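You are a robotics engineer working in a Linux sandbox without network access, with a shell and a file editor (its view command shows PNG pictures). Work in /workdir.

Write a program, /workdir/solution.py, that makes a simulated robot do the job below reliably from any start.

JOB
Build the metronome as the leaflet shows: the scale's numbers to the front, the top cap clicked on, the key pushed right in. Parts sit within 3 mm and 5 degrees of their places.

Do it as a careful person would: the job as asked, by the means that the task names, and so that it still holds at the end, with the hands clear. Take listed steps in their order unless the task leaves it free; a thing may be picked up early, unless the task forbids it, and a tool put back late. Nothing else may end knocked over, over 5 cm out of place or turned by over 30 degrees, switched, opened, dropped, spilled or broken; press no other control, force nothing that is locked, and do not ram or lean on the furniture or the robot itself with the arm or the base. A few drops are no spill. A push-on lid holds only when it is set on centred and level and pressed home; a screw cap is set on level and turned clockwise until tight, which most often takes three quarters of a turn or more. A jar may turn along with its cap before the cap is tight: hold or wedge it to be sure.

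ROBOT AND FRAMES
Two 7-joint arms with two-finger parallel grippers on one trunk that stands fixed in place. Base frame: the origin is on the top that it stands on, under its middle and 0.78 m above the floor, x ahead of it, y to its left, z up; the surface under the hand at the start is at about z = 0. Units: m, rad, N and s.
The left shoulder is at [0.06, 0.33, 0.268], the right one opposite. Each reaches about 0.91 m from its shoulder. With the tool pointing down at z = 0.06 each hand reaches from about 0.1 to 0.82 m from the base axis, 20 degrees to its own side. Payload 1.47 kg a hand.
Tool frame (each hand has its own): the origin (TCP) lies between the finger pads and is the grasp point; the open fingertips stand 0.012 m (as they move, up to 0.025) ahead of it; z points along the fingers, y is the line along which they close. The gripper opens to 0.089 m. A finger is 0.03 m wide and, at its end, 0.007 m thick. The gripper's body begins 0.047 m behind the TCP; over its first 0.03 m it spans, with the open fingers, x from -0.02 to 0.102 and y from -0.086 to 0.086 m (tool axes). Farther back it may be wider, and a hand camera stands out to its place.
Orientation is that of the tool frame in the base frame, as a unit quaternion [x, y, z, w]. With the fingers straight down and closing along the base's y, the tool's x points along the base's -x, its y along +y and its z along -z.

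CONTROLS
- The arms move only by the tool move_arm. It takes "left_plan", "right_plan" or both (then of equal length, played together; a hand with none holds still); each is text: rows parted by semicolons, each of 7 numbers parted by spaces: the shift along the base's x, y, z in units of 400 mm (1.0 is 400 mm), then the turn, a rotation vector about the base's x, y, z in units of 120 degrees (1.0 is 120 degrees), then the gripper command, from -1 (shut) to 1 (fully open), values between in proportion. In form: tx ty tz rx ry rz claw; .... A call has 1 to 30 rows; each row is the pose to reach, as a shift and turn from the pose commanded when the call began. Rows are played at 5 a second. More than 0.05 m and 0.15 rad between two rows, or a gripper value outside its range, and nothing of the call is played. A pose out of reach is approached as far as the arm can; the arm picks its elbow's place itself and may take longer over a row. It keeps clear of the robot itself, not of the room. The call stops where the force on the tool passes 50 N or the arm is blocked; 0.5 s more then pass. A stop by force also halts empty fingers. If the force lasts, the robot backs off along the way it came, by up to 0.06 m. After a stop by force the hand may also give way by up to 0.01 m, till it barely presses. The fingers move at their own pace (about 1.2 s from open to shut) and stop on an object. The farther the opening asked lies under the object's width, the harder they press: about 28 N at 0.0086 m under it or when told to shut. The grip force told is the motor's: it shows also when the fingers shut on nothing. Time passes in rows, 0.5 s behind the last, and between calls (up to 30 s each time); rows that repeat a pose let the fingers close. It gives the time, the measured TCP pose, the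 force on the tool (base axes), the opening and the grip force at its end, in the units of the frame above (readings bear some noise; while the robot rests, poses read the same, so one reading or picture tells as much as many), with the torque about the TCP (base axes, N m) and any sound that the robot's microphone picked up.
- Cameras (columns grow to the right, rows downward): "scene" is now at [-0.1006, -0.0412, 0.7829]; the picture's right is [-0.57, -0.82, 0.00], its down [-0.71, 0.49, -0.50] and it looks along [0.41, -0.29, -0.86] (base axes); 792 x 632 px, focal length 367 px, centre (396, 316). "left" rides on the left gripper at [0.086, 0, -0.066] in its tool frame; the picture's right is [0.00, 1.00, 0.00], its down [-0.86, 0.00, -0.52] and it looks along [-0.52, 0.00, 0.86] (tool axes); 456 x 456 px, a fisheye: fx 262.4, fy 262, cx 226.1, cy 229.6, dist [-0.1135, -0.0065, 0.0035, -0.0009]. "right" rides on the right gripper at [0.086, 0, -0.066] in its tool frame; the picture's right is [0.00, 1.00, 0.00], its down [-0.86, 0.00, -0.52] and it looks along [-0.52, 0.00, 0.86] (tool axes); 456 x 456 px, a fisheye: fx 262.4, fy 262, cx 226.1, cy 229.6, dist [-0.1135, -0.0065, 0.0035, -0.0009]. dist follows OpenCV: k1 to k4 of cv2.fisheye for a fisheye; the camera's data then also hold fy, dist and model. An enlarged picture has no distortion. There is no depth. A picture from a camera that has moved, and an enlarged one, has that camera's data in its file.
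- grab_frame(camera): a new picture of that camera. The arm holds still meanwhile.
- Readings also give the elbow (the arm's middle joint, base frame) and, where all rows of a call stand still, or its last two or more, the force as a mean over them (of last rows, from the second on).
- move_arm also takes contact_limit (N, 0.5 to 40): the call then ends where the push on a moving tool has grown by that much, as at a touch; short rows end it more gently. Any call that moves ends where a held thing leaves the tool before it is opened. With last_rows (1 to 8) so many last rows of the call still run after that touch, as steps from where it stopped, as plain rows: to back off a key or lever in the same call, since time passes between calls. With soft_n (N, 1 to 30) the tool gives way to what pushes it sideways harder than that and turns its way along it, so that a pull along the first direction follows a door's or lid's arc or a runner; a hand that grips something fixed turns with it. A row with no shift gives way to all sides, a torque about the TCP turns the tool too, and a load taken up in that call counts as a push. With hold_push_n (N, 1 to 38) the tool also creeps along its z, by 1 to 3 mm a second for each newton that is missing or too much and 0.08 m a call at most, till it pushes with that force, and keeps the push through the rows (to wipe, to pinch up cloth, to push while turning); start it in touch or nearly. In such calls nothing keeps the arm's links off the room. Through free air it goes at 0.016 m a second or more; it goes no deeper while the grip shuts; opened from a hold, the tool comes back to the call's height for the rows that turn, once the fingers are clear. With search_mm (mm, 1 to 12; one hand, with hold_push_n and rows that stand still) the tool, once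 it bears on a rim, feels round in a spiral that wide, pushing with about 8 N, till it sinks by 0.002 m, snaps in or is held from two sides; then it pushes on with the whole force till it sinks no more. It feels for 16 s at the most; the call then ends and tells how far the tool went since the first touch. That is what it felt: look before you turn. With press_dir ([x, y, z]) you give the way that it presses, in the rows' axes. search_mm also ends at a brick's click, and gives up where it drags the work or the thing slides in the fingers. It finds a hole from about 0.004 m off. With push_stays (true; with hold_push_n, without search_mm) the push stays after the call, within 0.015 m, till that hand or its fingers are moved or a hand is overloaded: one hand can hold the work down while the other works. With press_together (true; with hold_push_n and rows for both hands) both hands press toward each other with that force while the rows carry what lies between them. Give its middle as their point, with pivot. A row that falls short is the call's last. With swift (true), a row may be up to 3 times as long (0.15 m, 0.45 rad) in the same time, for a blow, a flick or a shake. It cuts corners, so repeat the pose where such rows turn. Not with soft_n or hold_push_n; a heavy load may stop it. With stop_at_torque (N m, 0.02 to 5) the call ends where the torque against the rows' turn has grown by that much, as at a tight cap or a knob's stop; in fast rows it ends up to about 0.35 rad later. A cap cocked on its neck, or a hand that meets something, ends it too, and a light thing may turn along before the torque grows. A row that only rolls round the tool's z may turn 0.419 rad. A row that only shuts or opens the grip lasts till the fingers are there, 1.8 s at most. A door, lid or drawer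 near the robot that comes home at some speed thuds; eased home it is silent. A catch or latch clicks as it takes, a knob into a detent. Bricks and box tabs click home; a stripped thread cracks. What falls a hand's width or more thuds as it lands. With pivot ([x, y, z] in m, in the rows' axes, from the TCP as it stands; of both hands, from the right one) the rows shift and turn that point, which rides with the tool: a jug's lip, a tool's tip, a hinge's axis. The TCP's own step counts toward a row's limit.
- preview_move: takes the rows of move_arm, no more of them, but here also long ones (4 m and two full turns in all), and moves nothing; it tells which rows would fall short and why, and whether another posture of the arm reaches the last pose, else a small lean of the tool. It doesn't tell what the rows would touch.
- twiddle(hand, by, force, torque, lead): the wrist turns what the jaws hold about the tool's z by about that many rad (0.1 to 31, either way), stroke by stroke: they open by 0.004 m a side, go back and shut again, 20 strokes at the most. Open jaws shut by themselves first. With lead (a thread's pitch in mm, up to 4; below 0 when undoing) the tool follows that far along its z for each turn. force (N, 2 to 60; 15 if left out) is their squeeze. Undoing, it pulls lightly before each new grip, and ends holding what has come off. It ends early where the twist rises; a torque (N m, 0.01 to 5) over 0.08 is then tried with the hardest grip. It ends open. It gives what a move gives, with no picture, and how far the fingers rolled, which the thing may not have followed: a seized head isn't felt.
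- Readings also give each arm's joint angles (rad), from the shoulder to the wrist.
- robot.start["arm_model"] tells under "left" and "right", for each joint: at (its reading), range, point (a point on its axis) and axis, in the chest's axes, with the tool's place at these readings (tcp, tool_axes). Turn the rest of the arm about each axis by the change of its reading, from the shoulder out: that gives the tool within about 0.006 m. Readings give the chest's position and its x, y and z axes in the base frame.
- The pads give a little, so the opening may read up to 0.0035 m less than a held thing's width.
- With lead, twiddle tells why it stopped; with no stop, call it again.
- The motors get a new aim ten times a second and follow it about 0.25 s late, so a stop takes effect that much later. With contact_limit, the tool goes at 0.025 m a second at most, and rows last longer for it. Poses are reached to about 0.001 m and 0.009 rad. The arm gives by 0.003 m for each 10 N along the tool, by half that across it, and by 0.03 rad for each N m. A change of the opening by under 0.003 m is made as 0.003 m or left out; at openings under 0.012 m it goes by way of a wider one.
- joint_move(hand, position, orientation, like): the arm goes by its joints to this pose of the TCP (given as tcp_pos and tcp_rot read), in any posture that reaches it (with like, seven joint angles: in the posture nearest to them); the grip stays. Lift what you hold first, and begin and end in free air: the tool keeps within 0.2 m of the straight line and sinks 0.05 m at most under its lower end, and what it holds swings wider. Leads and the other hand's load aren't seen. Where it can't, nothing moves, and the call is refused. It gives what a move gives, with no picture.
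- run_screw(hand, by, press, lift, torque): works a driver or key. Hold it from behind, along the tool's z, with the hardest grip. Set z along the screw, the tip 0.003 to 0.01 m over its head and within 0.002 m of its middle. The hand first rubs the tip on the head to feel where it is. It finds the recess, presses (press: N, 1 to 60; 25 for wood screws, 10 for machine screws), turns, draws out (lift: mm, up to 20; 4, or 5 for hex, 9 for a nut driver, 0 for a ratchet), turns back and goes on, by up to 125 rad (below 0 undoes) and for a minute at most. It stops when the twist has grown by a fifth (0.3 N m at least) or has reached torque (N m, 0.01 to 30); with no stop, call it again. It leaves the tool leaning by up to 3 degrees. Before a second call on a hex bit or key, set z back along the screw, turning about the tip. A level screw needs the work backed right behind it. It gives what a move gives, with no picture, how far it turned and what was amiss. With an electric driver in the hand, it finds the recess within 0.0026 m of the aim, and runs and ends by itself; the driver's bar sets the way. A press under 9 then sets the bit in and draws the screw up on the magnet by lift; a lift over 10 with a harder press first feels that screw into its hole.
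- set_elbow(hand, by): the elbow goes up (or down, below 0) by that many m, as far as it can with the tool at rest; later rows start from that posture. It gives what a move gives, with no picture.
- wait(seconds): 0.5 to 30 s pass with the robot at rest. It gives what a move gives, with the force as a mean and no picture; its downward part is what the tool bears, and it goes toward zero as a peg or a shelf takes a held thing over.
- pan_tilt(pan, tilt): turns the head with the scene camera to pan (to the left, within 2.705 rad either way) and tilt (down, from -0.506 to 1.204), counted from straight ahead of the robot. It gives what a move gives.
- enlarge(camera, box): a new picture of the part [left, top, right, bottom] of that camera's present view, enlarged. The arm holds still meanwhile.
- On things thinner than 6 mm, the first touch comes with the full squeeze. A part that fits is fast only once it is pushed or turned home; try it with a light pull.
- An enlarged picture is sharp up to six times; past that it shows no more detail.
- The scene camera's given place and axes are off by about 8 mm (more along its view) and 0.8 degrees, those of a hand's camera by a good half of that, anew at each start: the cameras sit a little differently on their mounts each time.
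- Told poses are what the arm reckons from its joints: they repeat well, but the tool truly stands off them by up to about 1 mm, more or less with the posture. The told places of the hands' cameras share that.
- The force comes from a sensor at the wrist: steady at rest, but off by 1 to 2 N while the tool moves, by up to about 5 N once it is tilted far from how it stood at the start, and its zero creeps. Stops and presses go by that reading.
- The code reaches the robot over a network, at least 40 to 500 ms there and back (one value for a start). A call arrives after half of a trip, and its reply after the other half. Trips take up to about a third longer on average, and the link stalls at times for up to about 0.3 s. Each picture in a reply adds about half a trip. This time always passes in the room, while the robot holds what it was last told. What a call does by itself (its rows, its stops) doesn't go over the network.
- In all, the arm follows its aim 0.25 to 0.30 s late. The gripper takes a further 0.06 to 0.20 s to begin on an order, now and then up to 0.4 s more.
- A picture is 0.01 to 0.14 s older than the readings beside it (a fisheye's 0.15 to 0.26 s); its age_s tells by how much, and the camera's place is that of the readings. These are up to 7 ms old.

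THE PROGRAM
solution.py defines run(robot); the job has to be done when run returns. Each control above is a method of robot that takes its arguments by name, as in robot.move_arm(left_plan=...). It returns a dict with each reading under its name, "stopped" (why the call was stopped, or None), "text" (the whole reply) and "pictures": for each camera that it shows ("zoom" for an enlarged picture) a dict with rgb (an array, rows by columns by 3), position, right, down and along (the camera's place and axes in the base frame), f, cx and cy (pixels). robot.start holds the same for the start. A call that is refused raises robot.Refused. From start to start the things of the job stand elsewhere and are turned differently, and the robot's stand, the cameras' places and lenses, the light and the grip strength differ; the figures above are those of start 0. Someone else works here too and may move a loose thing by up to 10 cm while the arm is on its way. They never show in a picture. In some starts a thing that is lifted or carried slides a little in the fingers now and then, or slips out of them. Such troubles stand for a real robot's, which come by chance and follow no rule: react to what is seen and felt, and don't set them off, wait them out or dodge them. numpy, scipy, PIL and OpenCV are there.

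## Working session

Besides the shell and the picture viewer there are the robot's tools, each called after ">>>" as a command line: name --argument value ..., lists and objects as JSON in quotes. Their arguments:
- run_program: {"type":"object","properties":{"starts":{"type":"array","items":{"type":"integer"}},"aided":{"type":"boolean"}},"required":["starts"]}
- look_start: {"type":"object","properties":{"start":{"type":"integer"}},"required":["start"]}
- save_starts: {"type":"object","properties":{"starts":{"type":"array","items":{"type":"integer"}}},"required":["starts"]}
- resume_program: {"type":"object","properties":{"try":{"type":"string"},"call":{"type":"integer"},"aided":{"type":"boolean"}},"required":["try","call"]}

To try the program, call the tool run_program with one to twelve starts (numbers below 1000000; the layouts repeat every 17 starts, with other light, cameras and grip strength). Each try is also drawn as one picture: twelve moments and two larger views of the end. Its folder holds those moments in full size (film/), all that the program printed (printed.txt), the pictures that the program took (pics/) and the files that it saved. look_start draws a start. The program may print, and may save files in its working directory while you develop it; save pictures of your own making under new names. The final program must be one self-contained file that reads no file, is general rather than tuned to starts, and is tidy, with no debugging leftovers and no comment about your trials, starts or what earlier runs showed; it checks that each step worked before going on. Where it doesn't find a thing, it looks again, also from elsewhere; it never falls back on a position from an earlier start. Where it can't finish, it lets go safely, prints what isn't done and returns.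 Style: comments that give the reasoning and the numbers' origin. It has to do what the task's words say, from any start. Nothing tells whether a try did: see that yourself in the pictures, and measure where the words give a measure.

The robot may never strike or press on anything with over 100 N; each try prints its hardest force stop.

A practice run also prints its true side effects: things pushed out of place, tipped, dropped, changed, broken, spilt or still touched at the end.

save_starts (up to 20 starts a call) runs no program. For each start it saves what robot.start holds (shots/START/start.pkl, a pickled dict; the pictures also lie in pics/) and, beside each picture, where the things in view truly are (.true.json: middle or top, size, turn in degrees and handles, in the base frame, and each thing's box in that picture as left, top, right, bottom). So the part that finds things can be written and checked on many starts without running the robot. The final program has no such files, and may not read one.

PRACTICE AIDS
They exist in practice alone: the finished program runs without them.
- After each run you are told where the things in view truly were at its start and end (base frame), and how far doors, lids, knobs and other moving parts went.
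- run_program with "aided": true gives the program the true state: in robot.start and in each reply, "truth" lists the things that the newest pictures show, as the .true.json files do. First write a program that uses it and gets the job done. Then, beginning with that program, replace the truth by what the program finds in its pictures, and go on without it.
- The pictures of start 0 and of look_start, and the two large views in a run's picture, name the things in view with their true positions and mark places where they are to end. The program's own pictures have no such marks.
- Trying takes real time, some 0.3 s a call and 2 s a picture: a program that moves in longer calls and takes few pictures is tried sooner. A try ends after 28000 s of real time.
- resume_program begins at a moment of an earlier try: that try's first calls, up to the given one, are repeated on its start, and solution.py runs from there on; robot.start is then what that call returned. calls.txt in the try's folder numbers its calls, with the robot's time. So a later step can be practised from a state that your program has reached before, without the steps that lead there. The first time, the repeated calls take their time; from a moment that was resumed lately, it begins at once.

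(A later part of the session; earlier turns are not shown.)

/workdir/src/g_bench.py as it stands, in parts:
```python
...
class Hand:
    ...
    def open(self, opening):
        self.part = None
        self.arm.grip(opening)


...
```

```bash
cd /workdir && cat src/j_job.py dev/logger.py dev/ed.py dev/n.sh dev/calls.py dev/tr.py dev/show.py dev/lab.py dev/plan.py dev/build.sh; ls; ls tries runs 2>/dev/null
```

```text
# ----------------------------------------------------------------------- job

GIVE = 0.4 * MM         # of the arm and the pads together, for each newton of push


class Job:
    def __init__(self, robot):
        self.bench = Bench(robot)
        self.hand = Hand(robot, self.bench)
        self.arm = self.hand.arm
        self.backstop = Backstop(robot)
        self.eyes = Eyes(robot, self.bench, self.hand)

    def rise(self, parts, tool):
        """How far the hand must rise to have its fingers clear over the parts."""
        top = max(part.corners()[:, 2].max() for part in parts)
        return top + 1.5 * CLEAR - apply(tool, hand_skin(0.018))[:, 2].min()

    def grasp(self, part, grip):
        hand, tool = self.hand, part.pose @ grip.pose
        self.arm.set_opening(max(grip.opening, 0.05))
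        hand.travel(shift(z=self.rise([part], tool)) @ tool)
        self.eyes.see(part)
        tool = part.pose @ grip.pose
        self.arm.set_opening(grip.opening)
        hand.slide(at_height(tool, self.arm.aim[2, 3]), rest=2)
        if not hand.slide(tool, 0.005, rest=1, contact_limit=5):
            raise Trouble("the fingers met something over the %s" % part.name)
        self.eyes.see(part)
        hand.close_on(part, grip.width)

    def lift(self, part):
        self.hand.slide_by(part.pose[:3, 2] * (0.012 if part.holder is None else 0.042), 0.006, rest=2)
        self.eyes.see_held([self.eyes.camera.look(part.corners(), 0.012)])

    def set_down(self, part, place):
        hand = self.hand
        hand.travel(shift(z=0.015) @ place @ inv(hand.hold))
        self.eyes.see_held([self.eyes.camera.look(part.corners(), 0.012)])
        hand.slide(shift(z=0.008) @ place @ inv(hand.hold), rest=1)
        hand.slide_by((0, 0, -0.015), 0.002, contact_limit=3)

    def insert(self, part):
        """Leads the held part into its seat till it bears. Returns the force read in free air."""
        hand = self.hand
        for attempt in range(4):
            self.eyes.line_up(part)
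            way = part.goal()[:3, :3] @ part.way
            off = part.goal(part.left_to_go()) @ inv(hand.hold)
            hand.slide(off, 0.006, rest=1)
            free = self.arm.force
            hand.slide(part.goal(-6 * MM) @ inv(hand.hold), 0.002 if part.depth < 0.1 else 0.004, contact_limit=3.5)
            left = part.left_to_go()
            note("left", left / MM, "force", self.arm.force - free, "at", inv(part.goal()) @ part.pose)
            entered = max(min(part.depth - 5 * MM, 11 * MM), 5 * MM)
            if left > entered and part.name != "weight":
                hand.play([self.arm.aim] * 3, hold_push_n=5, search_mm=3, press_dir=way.tolist())
                self.arm.aim = shift(*way * GIVE * ((free - self.arm.force) @ way)) @ self.arm.pose
                note("search", "force", self.arm.force - free, "at", inv(part.goal()) @ part.pose)
                if part.left_to_go() < left - 1.5 * MM:
                    hand.slide_by(way * (part.left_to_go() + 6 * MM), 0.002, contact_limit=3.5)
                    note("left", part.left_to_go() / MM, "force", self.arm.force - free)
            if part.left_to_go() < entered:
                return free
            hand.slide_by(-way * 0.005)
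            hand.slide(off, 0.006)
        raise Trouble("the %s does not go in" % part.name)

    def press(self, part, free):
        way = part.goal()[:3, :3] @ part.way

        def push_on(by):
            load = self.arm.force - free
            # Loads from the side are given way to, but for some pressure downward.
            aside = load + (0, 0, 0.3 * load @ way)
            self.hand.slide_by(way * by + 0.3 * GIVE * (aside - way * (aside @ way)))
            if self.backstop.touch is not None:
                self.backstop.hold_ground(self.arm.reply)
            push = (free - self.arm.force) @ way
            profile.append("%.1f:%.0f%s" % (part.left_to_go() / MM, push, self.arm.reply.get("heard", "")))
            return push

        profile, sliding = [], 6
        for _ in range(25):
            push = push_on(1.5 * MM)
            if part.name == "cap":
                enough = 18 if "snap" in self.arm.heard else 37
            elif part.name == "key":
                sliding = push if part.left_to_go() > 1.5 * MM else sliding
                enough = min(sliding + 7, 37)
            else:
                enough = 6
            if push > enough or part.left_to_go() < -8 * MM:
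                break
        for _ in range(10):
            if push < 3:
                break
            push = push_on(-GIVE * min(push - 1, 10))
        note("press", *profile, "force", self.arm.force - free)

    def let_go(self, part, grip, over):
        self.hand.open(grip.opening)
        self.hand.slide_by((0, 0, self.rise(over, self.arm.aim)), rest=1)

    def fit_part(self, part):
        bench, hand = self.bench, self.hand
        while True:
            grip, part.pose, place = bench.plan(part)
            note("==", part.name, part.grips.index(grip), place is not None and inv(bench.board) @ place)
            self.grasp(part, grip)
            self.lift(part)
            if place is None:
                break
            self.set_down(part, place)
            self.let_go(part, grip, [part])
        if part.name == "key":
            self.backstop.set_against(bench["plinth"].pose)
        self.arm.heard = ""
        self.press(part, self.insert(part))
        if part.name in ("scale", "rod", "weight"):
            self.balance(part)
        self.let_go(part, grip, [part] + [other for other in bench.kit if other.fitted])
        self.backstop.withdraw()
        names = {"rod": ["movement", "scale"], "weight": ["movement", "scale", "rod"], "key": ["plinth"]}
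        others = [bench[name] for name in names.get(part.name, [part.base.name])]
        part.pose = part.goal()
        self.eyes.inspect(part, others)
        part.fitted = True
        for _ in range(2):
            leaning = [thing for thing in (part, *others) if thing.name in ("scale", "rod")
                       and tilt_of(thing.pose) > 0.8 * DEG]
            if not leaning:
                break
            self.straighten(leaning[0])
            part.pose = part.goal() if part.name == "weight" else part.pose
            self.eyes.inspect(part, others)

    def upright(self, part):
        return (self.upright(part.base) if part.name == "weight" else part.base.pose) @ part.seat

    def balance(self, part):
        """Stands the held part upright and loosens the fingers, so that it settles between them."""
        hand = self.hand
        tool = self.upright(part) @ inv(hand.hold)
        hand.slide(at_height(tool, self.arm.pose[2, 3]), 0.7 * MM, rest=2)
        note("balance", inv(self.upright(part)) @ part.pose, self.arm.force)
        hand.open(hand.width + 3.5 * MM)
        hand.slide(self.arm.aim, rest=5)
        if part.name == "weight":
            part.base.pose = self.upright(part.base)
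        part.pose = self.upright(part)

    def straighten(self, part):
        _, grip, pose = max(self.bench.takes(part, part.pose, self.bench.grips_for(part, self.upright(part))),
                            key=lambda take: take[0] - 99 * abs(yaw_of(take[2])))
        note("straighten", part.name, part.grips.index(grip))
        fitted = [other for other in self.bench.kit if other.fitted]
        tool = pose @ grip.pose
        self.arm.set_opening(grip.opening)
        self.hand.travel(shift(z=self.rise(fitted, tool)) @ tool)
        self.hand.slide(tool, 0.005, rest=1, contact_limit=4)
        self.hand.close_on(part, grip.width)
        self.balance(part)
        self.let_go(part, grip, fitted)

    def build(self):
        self.backstop.park()
        self.eyes.calibrate()
        self.eyes.survey()
        for part in self.bench.kit[1:]:
            for attempt in range(3):
                try:
                    self.fit_part(part)
                    break
                except Trouble as trouble:
                    note("TROUBLE", trouble)
                    print(trouble)
                    if self.hand.part:
                        return
                    self.backstop.withdraw()
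                    self.hand.open(max(self.arm.opening + 0.008, 0.02))
                    self.hand.slide_by((0, 0, 0.05))
                    self.eyes.find([part])
            else:
                return


def run(robot):
    Job(robot).build()

# ---- development harness (not part of the final program)
import pickle as _pk, traceback as _tb, cv2 as _cv
class _Log:
    def __init__(s,r):
        s._r=r; s.Refused=r.Refused; s.start=r.start; s.log=[]; s._add('start',{},r.start)
    def _add(s,n,k,o):
        o=dict(o); o['pictures']={c:{**p,'rgb':_cv.imencode('.png',p['rgb'])[1]} for c,p in o.get('pictures',{}).items()}
        s.log.append((n,k,o))
    def __getattr__(s,n):
        f=getattr(s._r,n)
        def g(**k):
            try: o=f(**k)
            except s._r.Refused as e:
                s.log.append((n,k,{'refused':str(e)})); raise
            s._add(n,k,o); return o
        return g
_run=run
def run(robot):
    global _LOG
    _LOG=r=_Log(robot)
    try: _run(r)
    except Exception: _tb.print_exc(file=__import__('sys').stdout)
    finally: _pk.dump(r.log,open('log.pkl','wb'))

def heard(arm):
    import re
    return re.findall(r'heard[^\n;]*',arm.reply['text'])
def _fmt(x):
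    if isinstance(x,np.ndarray):
        if x.shape==(4,4): x=np.r_[place_of(x)/MM,turn_of(x)/DEG]
        return '['+' '.join('%.1f'%v for v in x.ravel())+']'
    return '%.2f'%x if isinstance(x,(float,np.floating)) else str(x)
def note(*a):
    open('notes.txt','a').write('%d '%(len(_LOG.log)-1)+' '.join(map(_fmt,a))+'\n')
_fit_pose=fit_pose; _FITS=[]; _look=Camera.look
def _lk(s,*a,**k):
    v=_look(s,*a,**k); v.call=len(_LOG.log)-1; v.opening=s.arm.opening; return v
Camera.look=_lk
def fit_pose(views,shape,pose,spreads,screens=(),about=None,tries=0):
    r=_fit_pose(views,shape,pose,spreads,screens,about,tries)
    nm=lambda s:getattr(s,'name',None)
    _FITS.append(dict(views=[(v.call,v.tool,v.mount,v.opening) for v in views],shape=nm(shape),pose=pose,spreads=spreads,screens=[(nm(s),p) for s,p in screens],about=about,tries=tries,out=r))
    _pk.dump(_FITS,open('fits.pkl','wb'))
    return r
for _n in [n for n in list(globals()) if n.endswith('_shape')]:
    def _w(f,n):
        def g(*a):
            s=f(*a); s.name=n[:-6]; return s
        return g
    globals()[_n]=_w(globals()[_n],_n)
import glob
def sub(key,*pairs):
    p=glob.glob(f'/workdir/src/{key}_*.py')[0]; s=open(p).read()
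    for a,b in zip(pairs[::2],pairs[1::2]):
        assert s.count(a)==1,(s.count(a),a); s=s.replace(a,b)
    open(p,'w').write(s)
def between(key,a,b,new):
    p=glob.glob(f'/workdir/src/{key}_*.py')[0]; s=open(p).read()
    i=s.index(a); j=s.index(b,i+1) if b else len(s)
    open(p,'w').write(s[:i]+new+s[j:])
# usage: n.sh run [from-pattern]
sed -n "/${2:-.}/,\$p" /workdir/runs/$1/notes.txt | grep -v 'force on the tool changed' | cut -c1-220
import sys; sys.path.insert(0,'/workdir/dev')
import pickle,glob,numpy as np
from scipy.spatial.transform import Rotation as R
L=pickle.load(open(glob.glob(f'/workdir/runs/{sys.argv[1]}/log.pkl')[0],'rb'))
a,b=int(sys.argv[2]),int(sys.argv[3]); name=sys.argv[4] if len(sys.argv)>4 else None
for i,(n,k,o) in list(enumerate(L))[a:b+1]:
    s='%d %s %s'%(i,n,{q:(v.count(';')+1 if 'plan' in q else np.round(v,2).tolist() if q!='hand' else v) for q,v in k.items() if q not in('camera','box')})
    if 'right_tcp_pos' in o:
        M=R.from_quat(o['right_tcp_rot']).as_matrix()
        s+=' t%.0f %s yaw%.0f z%s F%s o%.1f'%(o['t'],(np.array(o['right_tcp_pos'])*1000).round(1).tolist(),np.degrees(np.arctan2(M[1,0],M[0,0])),np.degrees(M[:2,2]).round(1).tolist(),o['right_force'],o['right_opening']*1000)
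    s+=' '+str(o.get('stopped') or '')[:70]+str(o.get('heard',''))+str(o.get('refused',''))
    if name=='text': s+='\n'+o['text']
    elif name: s+=''.join(' T%s %s %s'%(t['centre'],t.get('yaw'),t.get('tilt')) for t in o.get('truth',[]) if name in t['name'])
    print(s)
# usage: tr.py run a b name...   truth changes relative to the board's centre (mm)
import sys,pickle,numpy as np
L=pickle.load(open(f'/workdir/runs/{sys.argv[1]}/log.pkl','rb')); last=None
B=[t for c in L for t in c[2].get('truth',[]) if t['name']=='project board'][0]['centre']; B=np.array([B[0],B[1],.008])
for i,(n,k,o) in list(enumerate(L))[int(sys.argv[2]):int(sys.argv[3])+1]:
    s=' '.join('%s(%d,%d,%d y%d t%s)'%(q[:3],*np.round((t['centre']-B)*1000),t['yaw']+90,t.get('tilt')) for q in sys.argv[4:] for t in o.get('truth',[]) if t['name'].endswith(' '+q) and 'yaw' in t)
    if s!=last: print(i,o.get('right_opening',''),s)
    last=s
exec(open('/workdir/dev/lab.py').read())
# usage: show.py run cols call[r] ...   (r: raw)
F=loadfits(sys.argv[1]); ims=[]; L=None
for a in sys.argv[3:]:
    c=int(a.rstrip('r')); fs=[f for f in F if c in [v.call for v in f['views']]]
    if not fs or a[-1]=='r':
        L=L or loadlog(sys.argv[1]); ims.append(cv2.resize(list(L[c][2]['pictures'].values())[0]['rgb'],(456,456))); continue
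    v=[v for v in fs[0]['views'] if v.call==c][0]; best={}
    for f in fs:
        if f['name'] not in best or f['out'][1]>best[f['name']]['out'][1]: best[f['name']]=f
    ims.append(draw(v,[(f['shape'],f['out'][0]) for f in best.values()],1))
sheet(ims,int(sys.argv[2]),rot=True,g=.7,labels=sys.argv[3:])
import sys,glob; sys.path.insert(0,'/workdir/dev')
from off import loadlog,picviews,sheet,CAMR,pickle
for _f in sorted(glob.glob('/workdir/src/[a-z]_*.py')): exec(compile(open(_f).read(),_f,'exec'))
np.set_printoptions(precision=2,suppress=True,linewidth=170)
TOLD=shift(0.08647,0.0010,-0.06563); TOLD[:3,:3]=CAMR
def mkviews(run,mount=None,opening=0.089):
    return {k:View(p,camera_pose(p)@inv(TOLD),TOLD if mount is None else mount,opening) for k,p in picviews(run).items()}
def six(T): return np.r_[place_of(T)/MM,turn_of(T)/DEG]
def draw(v,items,k=2,screens=()):
    im=cv2.resize(v.rgb,None,fx=k,fy=k,interpolation=cv2.INTER_CUBIC)
    for j,(s,T) in enumerate(items):
        P=apply(T,s.outline(place_of(inv(T)@v.camera))[:,:3]); P=P[v.shows(P,[i for n,i in enumerate(items) if n!=j]+list(screens))]
        for u in v.project(P): cv2.circle(im,tuple(((u+.5)*k*8-4).astype(int)),8 if k>1 else 4,[(0,255,255),(255,0,255),(0,255,0),(255,255,0)][j%4],-1,cv2.LINE_AA,3)
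    return im
def edge_report(shape,obs,reach=1.2,names=None):
    """obs: (view,pose,screens). Per edge: best displacement (mm) and radius change."""
    out=[]
    for i,e in enumerate(list(shape.edges)+list(shape.barrels)):
        s=Shape(); s.solids=shape.solids
        if isinstance(e,tuple): s.barrels=[e]; P=e[0][:,:3]; t=e[0][0,3:]; kind='barrel'
        else: s.edges=[e]; P=e[:,:3]; t=e[0,3:]; kind='line' if np.allclose(e[:,3:],t) else 'ring'
        c=P.mean(0); A=[];b=[];w=[]
        for v,T,sc in obs:
            m=v.match(s,T,reach*MM,sc)
            if not m: continue
            r=m.misses(T); J=[(m.misses(T@shift(*d))-r)/1e-4 for d in np.eye(3)*1e-4]
            p0=m.points.copy(); d=p0-c
            if kind=='barrel': d-=np.outer(d@t,t)
            m.points=p0+unit(d)*1e-4*(kind!='line'); J.append((m.misses(T)-r)/1e-4)
            A.append(np.array(J).T); b.append(-r/MM); w.append(m.trust**2/(1+(m.pixel/0.0003)**2))
        if not A: continue
        A=np.vstack(A);b=np.concatenate(b);w=np.concatenate(w);x=np.zeros(4)
        if w.sum()<8: continue
        for _ in range(20):
            W=w/(1+((A@x-b)/0.2)**2); x=np.linalg.solve(A.T*W@A+np.eye(4)*0.3,A.T*W@b)
        print(i,kind,(c/MM).round(1),'xyz'[np.abs(t).argmax()] if kind!='ring' else 'r%.1f'%(norm(P[0]-c)/MM),x,'n%d'%w.sum(),'mad %.2f'%np.median(abs(A@x-b)))
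def note(*a): print(*[six(x) if getattr(x,'shape',0)==(4,4) else x for x in a])
def loadfits(run):
    L=loadlog(run); F=pickle.load(open(glob.glob(f'/workdir/runs/{run}/fits.pkl')[0],'rb')); V={}; S={}
    def sh(n):
        if n not in S: S[n]=globals()[n+'_shape']()
        return S[n]
    for f in F:
        for c,tool,m,o in f['views']:
            if c not in V: V[c]=View(L[c][2]['pictures']['zoom'],tool,m,o); V[c].call=c; V[c].opening=o
        f['call']=c; f['views']=[V[v[0]] for v in f['views']]; f['name']=f['shape']; f['shape']=sh(f['shape']); f['screens']=[(sh(n),p) for n,p in f['screens'] if n]
    return F
def refit(f,**k): return fit_pose(**{**{q:f[q] for q in('views','shape','pose','spreads','screens','about','tries')},**k})
import os
if os.path.exists('/tmp/m.png'): os.remove('/tmp/m.png')
def crop(v,P,half,n=300):
    u=v.project(np.array([P]))[0]; s=v.focal/norm(P-place_of(v.camera))*half
    M=np.array([[2*s/n,0,u[0]-s],[0,2*s/n,u[1]-s]])
    return cv2.warpAffine(v.rgb,M,(n,n),flags=cv2.WARP_INVERSE_MAP|cv2.INTER_CUBIC)
exec(open('/workdir/dev/mock.py').read())
note=lambda *a:None
for s in [int(a) for a in sys.argv[1:]] or range(17):
    j=mkjob(s); e=j.eyes; e.camera.look=lambda *a:None; e.see=e.see_held=lambda *a:None; h=j.hand; out=[]; t=time.time()
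    e.look_at(apply(j.bench.board,(-.02,-.2,0)),.48,.2);e.look_at(apply(j.bench.board,(-.02,.2,0)),.38,.2)
    for p in j.bench.kit[1:]:
        o=p.name[:3]+':'
        try:
            while True:
                g,p.pose,place=j.bench.plan(p); o+='%d(%d)'%(p.grips.index(g),j.bench.room_for(p,g,p.pose)/MM)
                def grip(op): j.arm.asked=op; j.arm.opening=op or g.width
                j.arm.grip=grip; j.grasp(p,g); o+='a'; j.lift(p)
                if place is None: break
                j.set_down(p,place); h.slide(place@inv(h.hold)); j.let_go(p,g,[p]); o+='R'
            for hv in p.hovers:
                h.travel(p.goal(p.depth)@shift(*hv)@inv(h.hold)); o+='c%d/%d'%(max((r@h.hold)[2,3] for r in j.arm.last)/MM-8,len(j.arm.last))
            h.slide(p.goal()@inv(h.hold)); j.let_go(p,g,[p]+[q for q in j.bench.kit if q.fitted])
            fit_pose=lambda v,s,p,*a,**k:(p,1); e.inspect(p,[p.base])
        except Trouble as x: o+=' !!'+str(x)[:30]; h.part=None; h.slide(at_height(j.arm.aim,.3))
        p.pose=p.goal(); p.fitted=True; out.append(o)
    print(s,'%.0fs'%(time.time()-t),' | '.join(out),flush=True)
cd /workdir; cat src/[a-z]_*.py $1 dev/logger.py > solution.py; python -c "import solution"
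dev
pics
runs
shots
solution.py
src
src_016
start0
runs:
002_start1
003_start0
004_start0
005_start0
006_start0
007_start0
008_start0
008_start14
008_start5
009_start1
010_start1
011_start1
012_start1
013_start1
014_start1
015_start1
016_start1
017_start1
018_start1
018_start3
019_start16
019_start2
019_start7
019_start9
```

```bash
cd /workdir && for s in 2 7; do echo == $s; sh dev/n.sh 019_start$s; done; cat dev/mock.py
```

```text
== 2
16 board [259.9 -359.7 8.0 0.0 0.0 0.0] miss 0.68 [59.8 62.9 63.2 61.3 59.6 69.0]
18 find case [-50.9 -148.2 -0.0 -0.1 0.0 -60.0] 0.67
18 find movement [66.1 -288.8 0.1 0.0 -0.0 -69.1] 0.32
18 find cap [67.9 -290.1 0.0 -0.0 -0.0 108.8] 0.54
18 find weight [-32.9 -309.1 0.1 -0.0 -0.0 -0.0] 0.34
20 find movement [-39.7 293.7 -0.0 0.0 -0.0 153.1] 0.49
20 find weight [-34.2 105.2 -0.0 -0.0 -0.0 7.9] 0.81
23 find movement False 0.00
25 find movement [-39.7 293.5 0.0 -0.0 0.0 152.8] 0.58
25 == movement 0 False
27 see movement [-0.7 -0.7 0.1 -0.0 -0.0 0.0] 0.82
30 see movement [-0.9 0.3 -0.1 -0.0 -0.1 0.0] 0.76
31 opening 48.10 force [0.7 0.0 0.0]
33 held movement [0.5 0.2 0.0 -0.1 -0.5 -0.1] 0.78
37 held movement [0.4 0.3 0.2 0.1 0.9 0.1] 0.70
37 base plinth [-1.1 -0.0 -0.0 -0.0 -0.0 -0.1] 0.46
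39 left 12.66 force [-0.3 -0.3 0.9] at [-0.7 -0.3 12.7 -0.1 0.1 0.2]
40 stop fell short
40 search force [1.1 2.4 4.4] at [-6.0 -3.1 -0.5 0.1 0.3 -0.9]
41 left -0.60 force [0.6 -0.5 2.3]
44 press -0.6:5 -0.6:7 -0.5:2 force [2.2 -1.0 1.7]
51 check plinth [-5.3 -2.9 0.1 0.0 -0.0 -0.3] 0.54
51 check movement [-7.2 -2.7 16.6 0.0 -0.1 -1.0] 0.60
51 loose movement [-0.0 0.2 1.4 0.0 -0.3 -0.9] 0.63
51 == scale 0 False
54 see scale [-0.2 0.1 0.0 -1.0 1.4 0.3] 0.82
57 see scale [0.3 0.1 0.0 -0.3 -0.1 -0.1] 0.84
58 opening 3.60 force [0.4 0.0 0.5]
60 held scale [-1.2 1.0 -0.5 0.5 0.2 -0.0] 0.87
63 held scale [-1.1 1.1 -0.4 0.6 0.1 0.2] 0.88
63 base movement [0.1 0.3 -0.0 -0.0 -0.0 0.1] 0.71
65 left 11.22 force [-0.2 0.0 0.9] at [-1.4 -0.6 11.2 0.1 0.2 0.0]
66 stop stopped in row 3 (right hand): it sank and bears again, or is held from two sides; the commanded pose is now the measured one
66 search force [-0.3 0.4 1.0] at [-0.9 0.8 -1.1 -0.4 -0.4 0.1]
67 left -1.09 force [-0.5 0.3 0.4]
70 press -1.1:3 -1.0:6 -1.0:2 force [-0.6 -0.5 2.3]
71 balance [-0.2 0.0 -0.9 -0.1 0.1 0.0] [-0.2 0.3 0.5]
80 check movement [-7.2 -2.7 16.5 0.0 -0.2 -1.0] 0.51
80 check scale [-9.3 -2.7 44.6 0.3 0.1 -1.4] 0.60
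80 loose scale [0.2 -0.4 1.7 0.1 0.1 -0.4] 0.65
80 == rod 0 False
82 see rod [1.2 0.8 -0.0 -1.3 0.2 -0.0] 0.77
85 see rod [-0.2 -0.1 -0.0 0.1 -0.2 -0.0] 0.72
86 opening 4.40 force [0.2 -0.1 0.3]
88 held rod [-0.4 -0.4 0.0 0.0 0.1 -0.0] 0.60
91 held rod [-1.2 -0.5 0.2 -0.0 0.6 -0.0] 0.54
91 base movement [-0.3 0.1 0.0 0.0 -0.0 0.1] 0.73
93 left -0.41 force [0.1 -0.4 1.5] at [0.2 -1.2 -0.4 -0.2 0.0 -0.2]
97 press -0.4:3 -0.4:7 -0.4:4 0.5:0 force [0.2 -0.4 0.2]
98 balance [0.6 -0.9 0.7 -0.2 0.0 -0.2] [0.0 -0.4 -0.1]
107 check movement [-7.4 -2.9 16.4 0.0 -0.2 -0.8] 0.49
107 check scale [-9.2 -3.2 44.8 0.1 0.0 -1.6] 0.61
107 check rod [-25.6 -2.9 30.5 -0.0 1.8 -0.9] 0.50
107 loose rod [-0.3 -0.3 0.6 -0.1 2.1 -0.1] 0.49
== 7
16 board [258.8 -310.1 8.0 0.0 0.0 -0.0] miss 0.48 [58.6 66.7 66.5 65.1 64.2 71.7]
18 find case [-43.0 -168.0 0.0 -0.1 -0.1 169.2] 0.63
18 find movement [36.8 -282.6 0.2 -0.0 -0.0 -0.1] 0.29
18 find cap [37.6 -284.6 0.1 -0.0 -0.0 -1.0] 0.60
18 find weight [-33.7 -307.0 0.1 -0.0 -0.0 -0.0] 0.31
20 find movement [-40.0 124.5 0.0 -0.0 -0.0 7.7] 0.62
20 find weight [52.2 96.1 0.0 -0.0 -0.1 0.0] 0.65
20 == movement 3 False
23 see movement [-0.4 0.2 -0.2 -0.0 -0.1 0.2] 0.77
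26 see movement [0.6 0.1 -0.3 0.0 -0.1 0.1] 0.77
27 opening 48.00 force [-0.5 -0.9 1.3]
29 held movement [0.6 -0.3 -0.6 0.1 -0.5 -0.0] 0.78
32 held movement [-0.1 -0.2 -0.4 0.1 -0.0 -0.1] 0.73
32 base plinth [-0.1 0.1 -0.0 0.0 0.0 0.1] 0.61
34 left -0.49 force [0.3 0.0 1.0] at [0.2 -0.2 -0.5 -0.1 0.0 -0.0]
37 press -0.5:4 -0.7:8 -0.3:2 force [0.6 -0.2 1.7]
44 check plinth [-0.1 -0.2 -0.2 0.0 0.1 -0.0] 0.66
44 check movement [-2.3 -0.5 16.0 -0.0 -0.1 -0.2] 0.61
44 loose movement [-0.1 -0.5 0.4 -0.8 -0.5 -0.2] 0.61
44 == scale 0 False
46 see scale [-0.0 -0.0 -0.0 -0.2 1.8 0.9] 0.83
49 see scale [-0.0 -0.1 -0.0 0.0 -0.1 -0.2] 0.82
50 opening 3.60 force [-0.2 -0.3 0.2]
52 held scale [0.3 0.5 -0.2 0.4 -0.1 0.0] 0.86
55 held scale [0.4 0.5 -0.1 0.5 -0.2 -0.0] 0.88
55 base movement [0.1 -0.3 0.0 0.0 -0.0 0.3] 0.73
57 left 0.02 force [-0.1 -0.1 1.0] at [0.4 0.1 0.0 -0.1 -0.1 -0.3]
60 press 0.0:3 -0.2:7 -0.3:3 force [-0.3 0.4 2.9]
61 balance [0.3 -0.4 -0.2 -0.1 -0.1 -0.3] [-0.4 0.0 0.4]
70 check movement [-2.2 -0.1 15.9 -0.0 -0.2 -0.2] 0.52
70 check scale [-4.3 -0.5 43.9 -0.3 -0.0 0.5] 0.64
70 loose scale [-0.1 -0.2 -0.4 -0.1 0.2 0.8] 0.65
70 == rod 0 False
72 see rod [0.5 0.4 -0.0 -1.4 1.5 0.0] 0.63
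75 see rod [0.7 -0.0 -0.0 0.1 -0.0 0.0] 0.61
76 opening 4.40 force [-0.3 -0.6 0.2]
78 held rod [1.2 0.4 -0.4 0.1 -0.5 0.0] 0.51
81 held rod [1.0 0.4 -0.3 0.1 -0.2 0.0] 0.57
81 base movement [0.2 -0.4 -0.0 0.0 0.0 0.1] 0.71
83 left -0.33 force [0.7 -0.6 0.3] at [0.2 0.5 -0.3 -0.1 0.2 -0.0]
87 press -0.3:3 -0.3:6 -0.3:3 -0.4:1 force [0.8 0.6 0.7]
88 balance [-0.2 0.0 -0.4 0.0 0.2 -0.2] [0.2 -0.2 0.3]
97 check movement [-2.3 -0.7 15.9 -0.0 -0.2 -0.2] 0.50
97 check scale [-4.3 -0.8 43.8 -0.1 0.0 0.0] 0.71
97 check rod [-20.0 -1.1 29.8 -0.8 -0.9 -0.1] 0.61
97 loose rod [0.4 -0.9 -0.2 -1.1 -0.8 0.1] 0.61
97 straighten rod 0
100 opening 4.40 force [-0.3 -0.1 0.1]
101 balance [0.3 -0.4 -0.0 -0.2 0.1 0.1] [-0.2 -0.3 0.1]
110 check movement [-2.5 -0.6 15.9 -0.0 -0.2 -0.3] 0.49
110 check scale [-4.6 -0.8 43.8 -0.1 0.0 -0.1] 0.71
110 check rod [-20.0 -0.8 29.8 -0.8 -1.3 -0.2] 0.62
110 loose rod [0.7 -0.6 0.4 -1.0 -1.2 0.1] 0.62
110 straighten rod 0
113 opening 4.40 force [-0.1 0.1 0.4]
114 balance [0.5 -0.5 -0.0 -0.2 -0.3 0.1] [-0.3 -0.1 0.5]
123 check movement [-2.3 -0.4 15.9 -0.0 -0.3 -0.3] 0.48
123 check scale [-4.4 -0.7 43.8 -0.1 0.0 -0.0] 0.73
123 check rod [-20.1 -1.1 29.8 -1.6 -0.7 -0.3] 0.56
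123 loose rod [0.3 -1.5 0.0 -2.0 -0.5 -0.1] 0.56
123 == weight 18 [-10.0 100.0 0.0 0.0 -0.0 0.0]
125 see weight [0.3 -0.3 -0.1 0.0 0.0 0.0] 0.78
127 TROUBLE the fingers met something over the weight
132 find weight [-40.6 -259.8 0.0 -0.0 -0.0 0.1] 0.45
134 find weight [52.3 95.9 0.0 -0.0 -0.1 -0.0] 0.67
134 == weight 18 [-10.0 100.0 0.0 0.0 -0.0 0.0]
137 see weight [0.6 -0.5 -0.1 0.0 0.0 0.1] 0.81
139 TROUBLE the fingers met something over the weight
144 find weight [-41.6 -294.2 0.1 -0.0 -0.0 -0.1] 0.44
146 find weight [52.3 96.1 0.0 -0.0 -0.1 -0.0] 0.65
146 == weight 18 [-10.0 100.0 0.0 0.0 -0.0 0.0]
149 see weight [0.6 0.1 -0.1 0.0 0.0 0.1] 0.79
151 TROUBLE the fingers met something over the weight
156 find weight [-40.3 -259.4 0.0 -0.0 -0.0 0.2] 0.48
158 find weight [52.4 96.3 0.0 -0.0 -0.1 0.1] 0.71
exec(open('/workdir/dev/lab.py').read())
import json,time
NAMES={'movement':'clockwork movement','weight':'sliding weight','case':'pyramid case','cap':'top cap','scale':'tempo scale','rod':'pendulum rod','key':'winding key'}
class Fake:
    def __init__(s,start=0):
        s.start=pickle.load(open(f'/workdir/shots/{start}/start.pkl','rb'))
    def preview_move(s,**k): return {'text':''}
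def mkjob(start):
    j=Job(Fake(start)); T={}
    for f in glob.glob(f'/workdir/shots/{start}/pics/*.true.json'):
        for t in json.load(open(f))['things']: T[t['name']]=t
    B=shift(0.259,round(T['winding key']['centre'][1]+0.291,2),0.008)
    j.bench.board=j.bench["plinth"].pose=B
    for p in j.bench.kit[1:]:
        t=T[NAMES[p.name]]
        p.pose=B@p.holder if p.holder is not None else shift(*t['centre'][:2],0.008)@turn(z=(t['yaw']+90)*DEG)
    a=j.arm; a.wy=-np.pi/2; a.pose=a.aim=hand_pose(apply(B,(0,0,0.3)),a.wy)
    a.wound_yaw=lambda:a.wy
    def play(poses,**o):
        for p in poses: a.wy=wrap(yaw_of(p),middle=a.wy); a.pose=a.aim=p
        a.opening=a.asked or a.opening; a.last=poses
    a.play=play; a.unfold=lambda:0
    return j
```

View /workdir/start0/pics/000_scene.png

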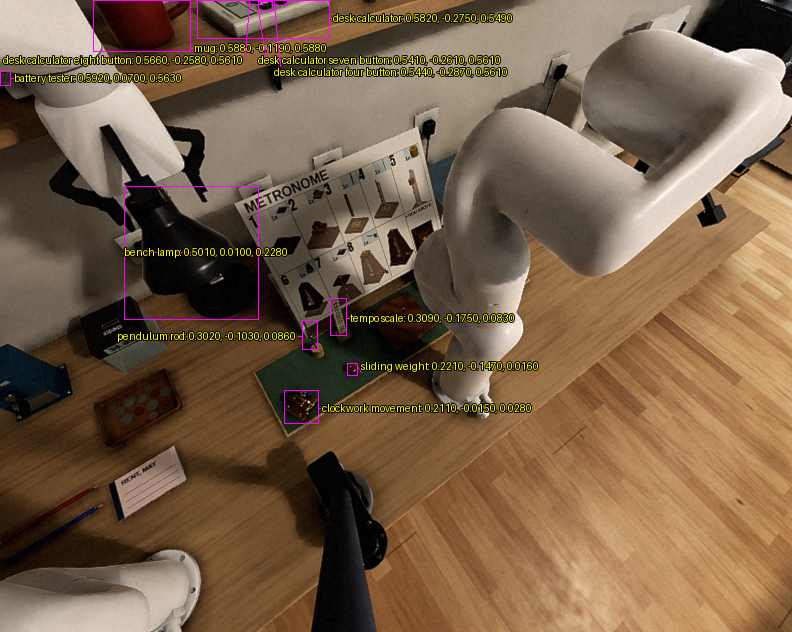

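```bash
cd /workdir && for s in 9 16; do echo == $s; sh dev/n.sh 019_start$s | cut -c1-130; done; python dev/calls.py 019_start7 123 130; ls runs/019_start2 runs/019_start2/film; cat runs/019_start2/*.txt | head -c 100
```

```text
== 9
16 board [259.0 -311.0 7.9 -0.0 0.0 -0.1] miss 0.55 [60.0 68.2 66.5 69.3 64.4 70.2]
18 find case [12.1 -175.2 0.1 -0.1 -0.0 -5.8] 0.62
18 find movement [36.2 -283.6 0.1 -0.0 -0.0 0.1] 0.27
18 find cap [36.8 -285.8 0.1 0.0 -0.0 -0.2] 0.68
18 find weight [-33.7 -309.1 0.1 0.0 -0.0 0.1] 0.30
20 find movement [-4.1 106.0 0.2 0.0 -0.0 -84.5] 0.68
20 find weight [-62.2 293.7 0.2 0.0 -0.0 8.0] 0.72
20 == movement 47 [-40.0 140.0 0.0 -0.0 0.0 60.0]
22 see movement [-0.4 0.3 -0.4 -0.1 0.0 0.3] 0.85
25 see movement [-0.1 -0.6 0.1 -0.1 0.0 0.1] 0.79
26 opening 52.00 force [0.3 0.3 0.6]
28 held movement [-0.4 0.0 -0.4 0.3 0.3 0.1] 0.78
31 held movement [-0.4 0.0 -0.5 0.4 0.3 0.0] 0.78
35 == movement 0 False
37 see movement [-0.9 0.6 0.2 -0.0 0.0 -0.3] 0.84
40 see movement [0.0 -0.0 0.1 0.0 0.0 -0.1] 0.75
41 opening 48.10 force [0.6 -1.2 0.6]
43 held movement [0.5 0.1 -0.6 -0.0 0.2 -0.0] 0.78
46 held movement [0.1 0.2 -0.8 0.2 0.7 0.1] 0.74
46 base plinth [-0.7 0.3 -0.0 -0.0 -0.0 -0.1] 0.53
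48 left -0.20 force [0.3 -0.1 -0.1] at [-0.0 -0.0 -0.1 -0.0 0.2 0.3]
51 press -0.5:4 -0.7:8 -0.4:2 force [0.9 2.0 1.7]
58 check plinth [-0.1 -0.1 -0.1 -0.0 0.1 0.0] 0.66
58 check movement [-2.2 -0.4 16.2 -0.0 -0.0 -0.3] 0.65
58 loose movement [-0.1 -0.3 0.6 -0.1 -0.3 -0.3] 0.65
58 == scale 0 False
61 see scale [-0.1 0.1 -0.0 -0.7 1.8 0.7] 0.82
64 see scale [0.2 -0.1 -0.0 -0.1 -0.0 -0.2] 0.85
65 opening 3.70 force [0.0 -0.3 0.3]
66 stop stopped in row 9 (right hand): the held thing left the tool; the commanded pose is now the measured one
66 TROUBLE the scale slipped out of the fingers
70 find scale [107.0 -304.8 0.1 -0.0 -0.0 88.2] 0.25
72 find scale [85.5 139.6 0.2 -0.2 -0.1 8.5] 0.37
75 find scale [9.6 159.4 0.1 0.0 -0.0 -0.3] 0.18
77 find scale [65.0 211.9 0.2 0.0 -0.0 -47.4] 0.20
79 find scale [26.2 81.1 0.1 -0.0 -0.0 95.6] 0.15
81 find scale [99.0 -259.2 0.1 0.1 -0.1 -87.8] 0.26
83 find scale [99.1 -305.7 0.1 0.2 -0.1 -89.6] 0.30
== 16
16 board [259.1 -360.9 7.9 -0.0 0.0 0.1] miss 0.81 [63.6 69.5 65.9 70.0 62.3 72.4]
18 find case [-28.0 -180.5 -0.1 0.0 0.0 -96.1] 0.77
18 find movement [35.6 -280.4 0.1 0.0 -0.0 -89.7] 0.26
18 find cap [36.8 -285.1 0.0 0.0 -0.0 -1.2] 0.58
18 find weight [-41.6 -260.0 0.0 0.0 -0.0 0.0] 0.49
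20 find movement [0.4 107.3 0.2 0.0 -0.1 2.5] 0.59
20 find weight [19.1 287.8 0.1 0.0 -0.0 -0.1] 0.63
20 == movement 28 False
22 see movement [-0.1 0.6 -0.2 -0.0 0.1 0.3] 0.85
25 see movement [-0.0 0.0 -0.2 0.0 0.1 0.1] 0.79
26 opening 25.90 force [0.1 0.3 0.1]
28 held movement [-0.5 -0.1 0.2 0.1 0.5 0.1] 0.82
31 held movement [-0.8 -0.1 0.1 0.0 0.9 0.1] 0.74
31 base plinth [-0.1 0.3 -0.0 -0.0 0.0 0.1] 0.62
33 left 11.43 force [0.0 0.0 0.0] at [-0.1 0.5 11.4 0.1 -0.1 -0.1]
34 stop fell short
34 search force [4.8 1.4 2.1] at [-3.4 -0.4 -0.2 -0.4 -1.0 0.3]
35 left 0.19 force [3.2 1.2 -0.3]
39 press -0.1:2 -0.3:6 -0.8:13 -0.7:1 force [3.4 0.7 0.8]
46 check plinth [-4.2 -0.3 -0.2 -0.0 0.1 0.1] 0.60
46 check movement [-6.5 -0.9 16.2 0.0 -0.1 0.4] 0.64
46 loose movement [-0.4 -0.5 0.9 0.2 -0.4 0.4] 0.65
46 == scale 0 False
48 see scale [0.3 0.1 -0.0 -0.6 1.7 0.8] 0.81
51 see scale [0.4 0.1 -0.0 -0.2 -0.0 0.4] 0.86
52 opening 3.50 force [0.2 -0.3 0.2]
54 held scale [0.3 1.4 0.0 0.8 0.0 0.1] 0.90
57 held scale [0.2 1.6 -0.1 0.6 0.1 0.1] 0.90
57 base movement [0.2 0.3 0.0 0.0 -0.0 0.2] 0.74
59 left 11.53 force [-0.2 0.1 0.5] at [0.0 -0.3 11.5 -0.2 0.0 0.3]
60 stop stopped in row 3 (right hand): it sank and bears again, or is held from two sides; the commanded pose is now the measured 
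60 search force [-0.2 0.2 0.9] at [1.1 0.6 -0.4 1.0 0.3 0.2]
61 left -0.44 force [-0.3 0.2 0.5]
64 press -0.4:3 -0.3:7 -0.4:3 force [0.1 0.4 2.8]
65 balance [0.5 0.0 -0.5 0.2 -0.4 -0.2] [0.0 -0.1 0.5]
74 check movement [-6.3 -0.3 16.3 0.0 -0.1 0.6] 0.53
74 check scale [-8.6 -0.0 44.3 -0.1 -0.0 0.6] 0.68
74 loose scale [-0.3 0.4 0.4 -0.1 0.1 0.1] 0.69
74 == rod 0 False
76 see rod [0.7 1.0 -0.0 -1.4 1.4 -0.0] 0.66
79 see rod [0.9 0.2 0.0 0.1 -0.4 0.0] 0.68
80 opening 4.60 force [-0.3 -0.4 0.4]
82 held rod [-1.0 0.4 0.3 -0.1 0.5 0.1] 0.58
85 held rod [-0.6 0.3 0.1 -0.1 0.3 0.1] 0.69
85 base movement [0.2 0.7 -0.0 -0.0 0.0 0.2] 0.74
87 left -0.23 force [0.2 0.2 0.9] at [0.0 -0.0 -0.2 0.1 0.1 -0.1]
90 press -0.2:3 -0.2:6 -0.3:3 force [-0.1 0.0 2.7]
91 balance [-0.1 0.1 -0.1 0.1 0.1 -0.1] [-0.5 0.1 0.5]
100 check movement [-6.2 -0.5 16.3 0.0 -0.1 0.8] 0.51
100 check scale [-8.4 -0.4 44.3 0.0 0.1 0.5] 0.70
100 check rod [-23.8 -0.4 30.3 -0.3 -1.1 0.8] 0.62
100 loose rod [0.4 -0.2 0.4 -0.7 -1.0 -0.1] 0.61
100 straighten rod 0
103 opening 4.60 force [-0.1 -0.2 0.2]
104 balance [0.0 -0.1 -0.2 -0.0 0.0 -0.1] [-0.1 0.4 0.2]
113 check movement [-6.4 -0.7 16.4 0.0 -0.1 0.8] 0.52
113 check scale [-8.7 -0.5 44.4 -0.0 0.1 0.5] 0.71
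113 check rod [-24.4 -1.2 30.3 0.8 -0.6 0.8] 0.56
113 loose rod [0.1 -0.4 0.4 0.7 -0.5 -0.0] 0.56
113 straighten rod 0
116 opening 4.60 force [-0.1 0.5 0.1]
117 balance [-0.2 -0.1 -0.0 -0.0 0.0 -0.0] [0.2 0.2 0.2]
126 check movement [-6.4 -0.3 16.4 0.0 -0.2 0.6] 0.53
126 check scale [-8.6 -0.3 44.4 -0.0 0.0 0.4] 0.70
126 check rod [-25.0 -0.8 30.3 1.3 1.0 0.8] 0.49
126 loose rod [-0.7 -0.0 -0.2 1.5 1.3 0.2] 0.49
126 == weight 1 False
128 see weight [1.5 0.4 -0.1 0.0 0.0 -0.1] 0.75
131 see weight [0.0 0.2 -0.1 -0.0 0.0 0.1] 0.70
132 opening 19.60 force [-0.2 -0.1 0.2]
134 held weight [-0.6 0.5 -0.7 0.0 0.8 0.1] 0.71
140 held weight [-0.7 0.5 -0.9 -0.0 -2.0 0.1] 0.69
140 base rod [0.2 0.2 -0.0 0.1 0.1 -0.0] 0.64
143 left -1.25 force [-0.5 0.7 0.9] at [0.7 -0.4 -1.2 0.1 -0.1 0.2]
147 press -1.3:3 -1.4:6 -1.3:3 -1.3:1 force [0.1 0.5 1.1]
148 balance [0.1 0.3 -1.2 0.2 0.1 -0.1] [0.3 0.2 -0.1]
157 check movement [-6.6 -0.4 16.4 0.0 -0.2 0.6] 0.52
157 check scale [-8.6 -0.5 44.4 -0.0 -0.0 0.5] 0.66
157 check rod [-24.3 -1.0 30.3 0.6 1.5 0.6] 0.48
157 check weight [-22.5 -2.4 119.3 0.1 -0.2 0.6] 0.52
157 loose weight [-0.3 -0.5 -0.1 -0.3 -1.9 0.0] 0.53
123 enlarge {} 
124 move_arm {'right_plan': 17} t283 [311.6, -214.1, 63.9] yaw180 z[0.0, 0.1] F[-0.1, -0.4, 0.3] o50.0 
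125 enlarge {} 
126 move_arm {'right_plan': 3} t286 [310.6, -213.4, 63.9] yaw180 z[0.0, 0.1] F[-0.1, -0.4, 0.3] o24.0 
127 move_arm {'right_plan': 6, 'contact_limit': 5} t288 [310.8, -213.2, 45.2] yaw-180 z[-0.1, 0.2] F[0.0, 0.1, 0.2] o24.0 stopped in row 6 (right hand): the force on the tool changed by as muc
128 move_arm {'right_plan': 3} t290 [311.2, -213.5, 45.1] yaw180 z[0.0, 0.1] F[0.4, -2.4, -0.1] o31.6 
129 move_arm {'right_plan': 5} t292 [310.8, -213.9, 95.2] yaw180 z[0.0, 0.2] F[0.0, 0.1, -0.1] o32.0 
130 move_arm {'right_plan': 27} t299 [266.8, -358.6, 326.5] yaw15 z[10.7, 2.8] F[0.4, 0.3, -0.4] o88.8 
runs/019_start2:
calls.txt
film
film.png
fits.pkl
log.pkl
notes.txt
pics
printed.txt
solution.py

runs/019_start2/film:
00_0s.png
01_16s.png
02_31s.png
03_57s.png
04_75s.png
05_100s.png
06_116s.png
07_133s.png
08_150s.png
09_179s.png
10_203s.png
11_223s.png
1 1.3 s move_arm
2 4.9 s move_arm
3 7.3 s move_arm
4 10.3 s move_arm
5 10.3 s enlarge
6 15.7 s move_
```

```bash
cd /workdir && python - <<'E'
import pickle,numpy as np,glob,json
for s in (2,7,9,16):
    L=pickle.load(open(f'runs/019_start{s}/log.pkl','rb'))
    for i in (0,1,2,3):
        o=L[i][2]; print(s,i,L[i][0],o.get('left_tcp_pos'),o.get('left_elbow'),o.get('left_force'),o.get('stopped'))
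for s in range(17):
    T={}
    for f in glob.glob(f'/workdir/shots/{s}/pics/*.true.json'):
        for t in json.load(open(f))['things']: T[t['name']]=t
    st=pickle.load(open(f'shots/{s}/start.pkl','rb'))
    print(s, round(T['winding key']['centre'][1]+0.291,2), st['left_tcp_pos'], st['left_elbow'], st['right_tcp_pos'])
E
```

```text
2 0 start [0.3204, -0.0045, 0.4382] [0.0691, 0.3138, 0.565] [0.0, 0.0, 0.0] None
2 1 move_arm [0.2395, -0.0043, 0.4597] [0.04, 0.3401, 0.565] [0.3, 0.3, -0.2] None
2 2 move_arm [0.2791, 0.5006, 0.4597] [-0.0249, 0.5538, 0.4451] [-0.2, 0.5, -0.1] None
2 3 move_arm [0.2791, 0.5015, 0.46] [-0.0249, 0.5538, 0.4451] [-0.1, 0.4, 0.0] None
7 0 start [0.3165, -0.0494, 0.4384] [0.0901, 0.286, 0.5611] [0.0, 0.0, 0.0] None
7 1 move_arm [0.2399, -0.0497, 0.4601] [0.066, 0.307, 0.565] [0.0, -0.2, 0.2] None
7 2 move_arm [0.2804, 0.5008, 0.4596] [-0.0229, 0.5551, 0.444] [0.1, -0.1, -0.1] None
7 3 move_arm [0.2803, 0.5002, 0.4601] [-0.0229, 0.5551, 0.444] [0.1, 0.0, -0.1] None
9 0 start [0.32, -0.0152, 0.4384] [0.071, 0.305, 0.564] [0.0, 0.0, 0.0] None
9 1 move_arm [0.2398, -0.0147, 0.4599] [0.037, 0.3268, 0.5652] [-0.1, 0.2, 0.2] None
9 2 move_arm [0.2804, 0.5004, 0.4597] [-0.0221, 0.5569, 0.4431] [-0.1, -0.1, 0.4] None
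9 3 move_arm [0.2799, 0.5001, 0.46] [-0.0222, 0.5561, 0.4429] [0.1, 0.2, -0.1] None
16 0 start [0.3192, -0.0262, 0.4384] [0.0781, 0.2999, 0.5641] [0.0, 0.0, 0.0] None
16 1 move_arm [0.2397, -0.0262, 0.4601] [0.0479, 0.3219, 0.565] [0.2, 0.0, -0.2] None
16 2 move_arm [0.2791, 0.5001, 0.4608] [-0.0219, 0.5558, 0.4428] [0.2, 0.0, -0.1] None
16 3 move_arm [0.2791, 0.5006, 0.4606] [-0.0219, 0.5558, 0.4428] [-0.1, -0.2, 0.0] None
0 -0.31 [0.3917, -0.0055, 0.4388] [0.108, 0.282, 0.5579] [0.0684, -0.7304, 0.2665]
1 -0.31 [0.3191, -0.0295, 0.4387] [0.0791, 0.2971, 0.5631] [0.0679, -0.7305, 0.299]
2 -0.36 [0.3204, -0.0045, 0.4382] [0.0691, 0.3138, 0.565] [0.0684, -0.7302, 0.2944]
3 -0.41 [0.32, -0.02, 0.4387] [0.073, 0.302, 0.5639] [0.0686, -0.7301, 0.3581]
4 -0.31 [0.3189, -0.0286, 0.4382] [0.0811, 0.3, 0.5631] [0.0685, -0.7308, 0.2742]
5 -0.41 [0.3162, -0.0507, 0.4388] [0.0899, 0.285, 0.5608] [0.069, -0.7302, 0.2522]
6 -0.31 [0.3205, -0.0067, 0.4384] [0.07, 0.3131, 0.565] [0.0684, -0.7303, 0.3187]
7 -0.31 [0.3165, -0.0494, 0.4384] [0.0901, 0.286, 0.5611] [0.0682, -0.7304, 0.3013]
8 -0.31 [0.3199, -0.0188, 0.4376] [0.077, 0.306, 0.564] [0.0685, -0.7304, 0.331]
9 -0.31 [0.32, -0.0152, 0.4384] [0.071, 0.305, 0.564] [0.0683, -0.7304, 0.3553]
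10 -0.31 [0.3916, -0.0065, 0.4381] [0.1089, 0.281, 0.5571] [0.0686, -0.7305, 0.3043]
11 -0.26 [0.3204, -0.0141, 0.4383] [0.07, 0.3049, 0.5641] [0.0683, -0.7303, 0.3234]
12 -0.31 [0.3182, -0.0396, 0.4382] [0.0859, 0.2921, 0.562] [0.0681, -0.7303, 0.3524]
13 -0.31 [0.3183, -0.0368, 0.4385] [0.084, 0.294, 0.563] [0.0682, -0.7306, 0.3127]
14 -0.31 [0.3203, -0.0109, 0.439] [0.0679, 0.307, 0.5648] [0.0684, -0.7304, 0.2695]
15 -0.31 [0.3188, -0.0329, 0.4383] [0.0831, 0.297, 0.563] [0.0685, -0.7303, 0.302]
16 -0.36 [0.3192, -0.0262, 0.4384] [0.0781, 0.2999, 0.5641] [0.0675, -0.7304, 0.2603]
```

```bash
cd /workdir && python - <<'E'
import pickle,numpy as np,glob,json
for run in ('019_start2',):
    L=pickle.load(open(f'runs/{run}/log.pkl','rb')); T={}
    for i,c in enumerate(L):
        for t in c[2].get('truth',[]): T.setdefault(t['name'],(i,t))
    for n,(i,t) in T.items():
        if 'button' in n: continue
        print(i,n,t.get('centre'),t.get('size'))
E
```

```text
0 clockwork movement [0.22, -0.066, 0.028] [0.048, 0.052, 0.04]
0 tempo scale [0.309, -0.225, 0.083] [0.018, 0.004, 0.15]
0 pendulum rod [0.302, -0.153, 0.086] [0.01, 0.01, 0.155]
0 sliding weight [0.225, -0.255, 0.016] [0.021, 0.021, 0.016]
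0 pyramid case [0.208, -0.508, 0.1] [0.108, 0.108, 0.184]
0 winding key [0.211, -0.651, 0.022] [0.072, 0.005, 0.024]
0 top cap [0.326, -0.65, 0.022] [0.052, 0.053, 0.027]
0 mug [0.588, -0.169, 0.588] [0.117, 0.078, 0.095]
0 silver bangle [0.28, -0.87, 0.006] [0.068, 0.065, 0.012]
0 bench lamp [0.501, -0.04, 0.228] [0.17, 0.374, 0.456]
0 desk calculator [0.588, -0.333, 0.549] [0.115, 0.16, 0.018]
0 running medal [0.36, -0.88, 0.003] [0.048, 0.048, 0.006]
3 ultrasonic cleaner lid [0.497, -0.71, 0.124] None
3 ultrasonic cleaner [0.478, -0.71, 0.06] [0.2, 0.185, 0.12]
3 metronome plinth [0.259, -0.36, 0.023] [0.12, 0.12, 0.03]
3 leaflet [0.45, -0.36, 0.154] [0.42, 0.193, 0.307]
3 project board [0.259, -0.36, 0.019] [0.7, 0.175, 0.038]
6 pencil cup [0.6, -0.57, 0.048] [0.076, 0.076, 0.095]
19 bench lamp switch [0.573, -0.087, 0.022] None
24 coin [0.388, 0.173, 0.005] [0.019, 0.019, 0.002]
26 rent receipt book [0.25, 0.25, 0.003] [0.127, 0.076, 0.006]
30 charging pad [0.46, -0.23, 0.007] [0.11, 0.11, 0.013]
56 bench lamp cord [0.648, 0.028, 0.033] None
```

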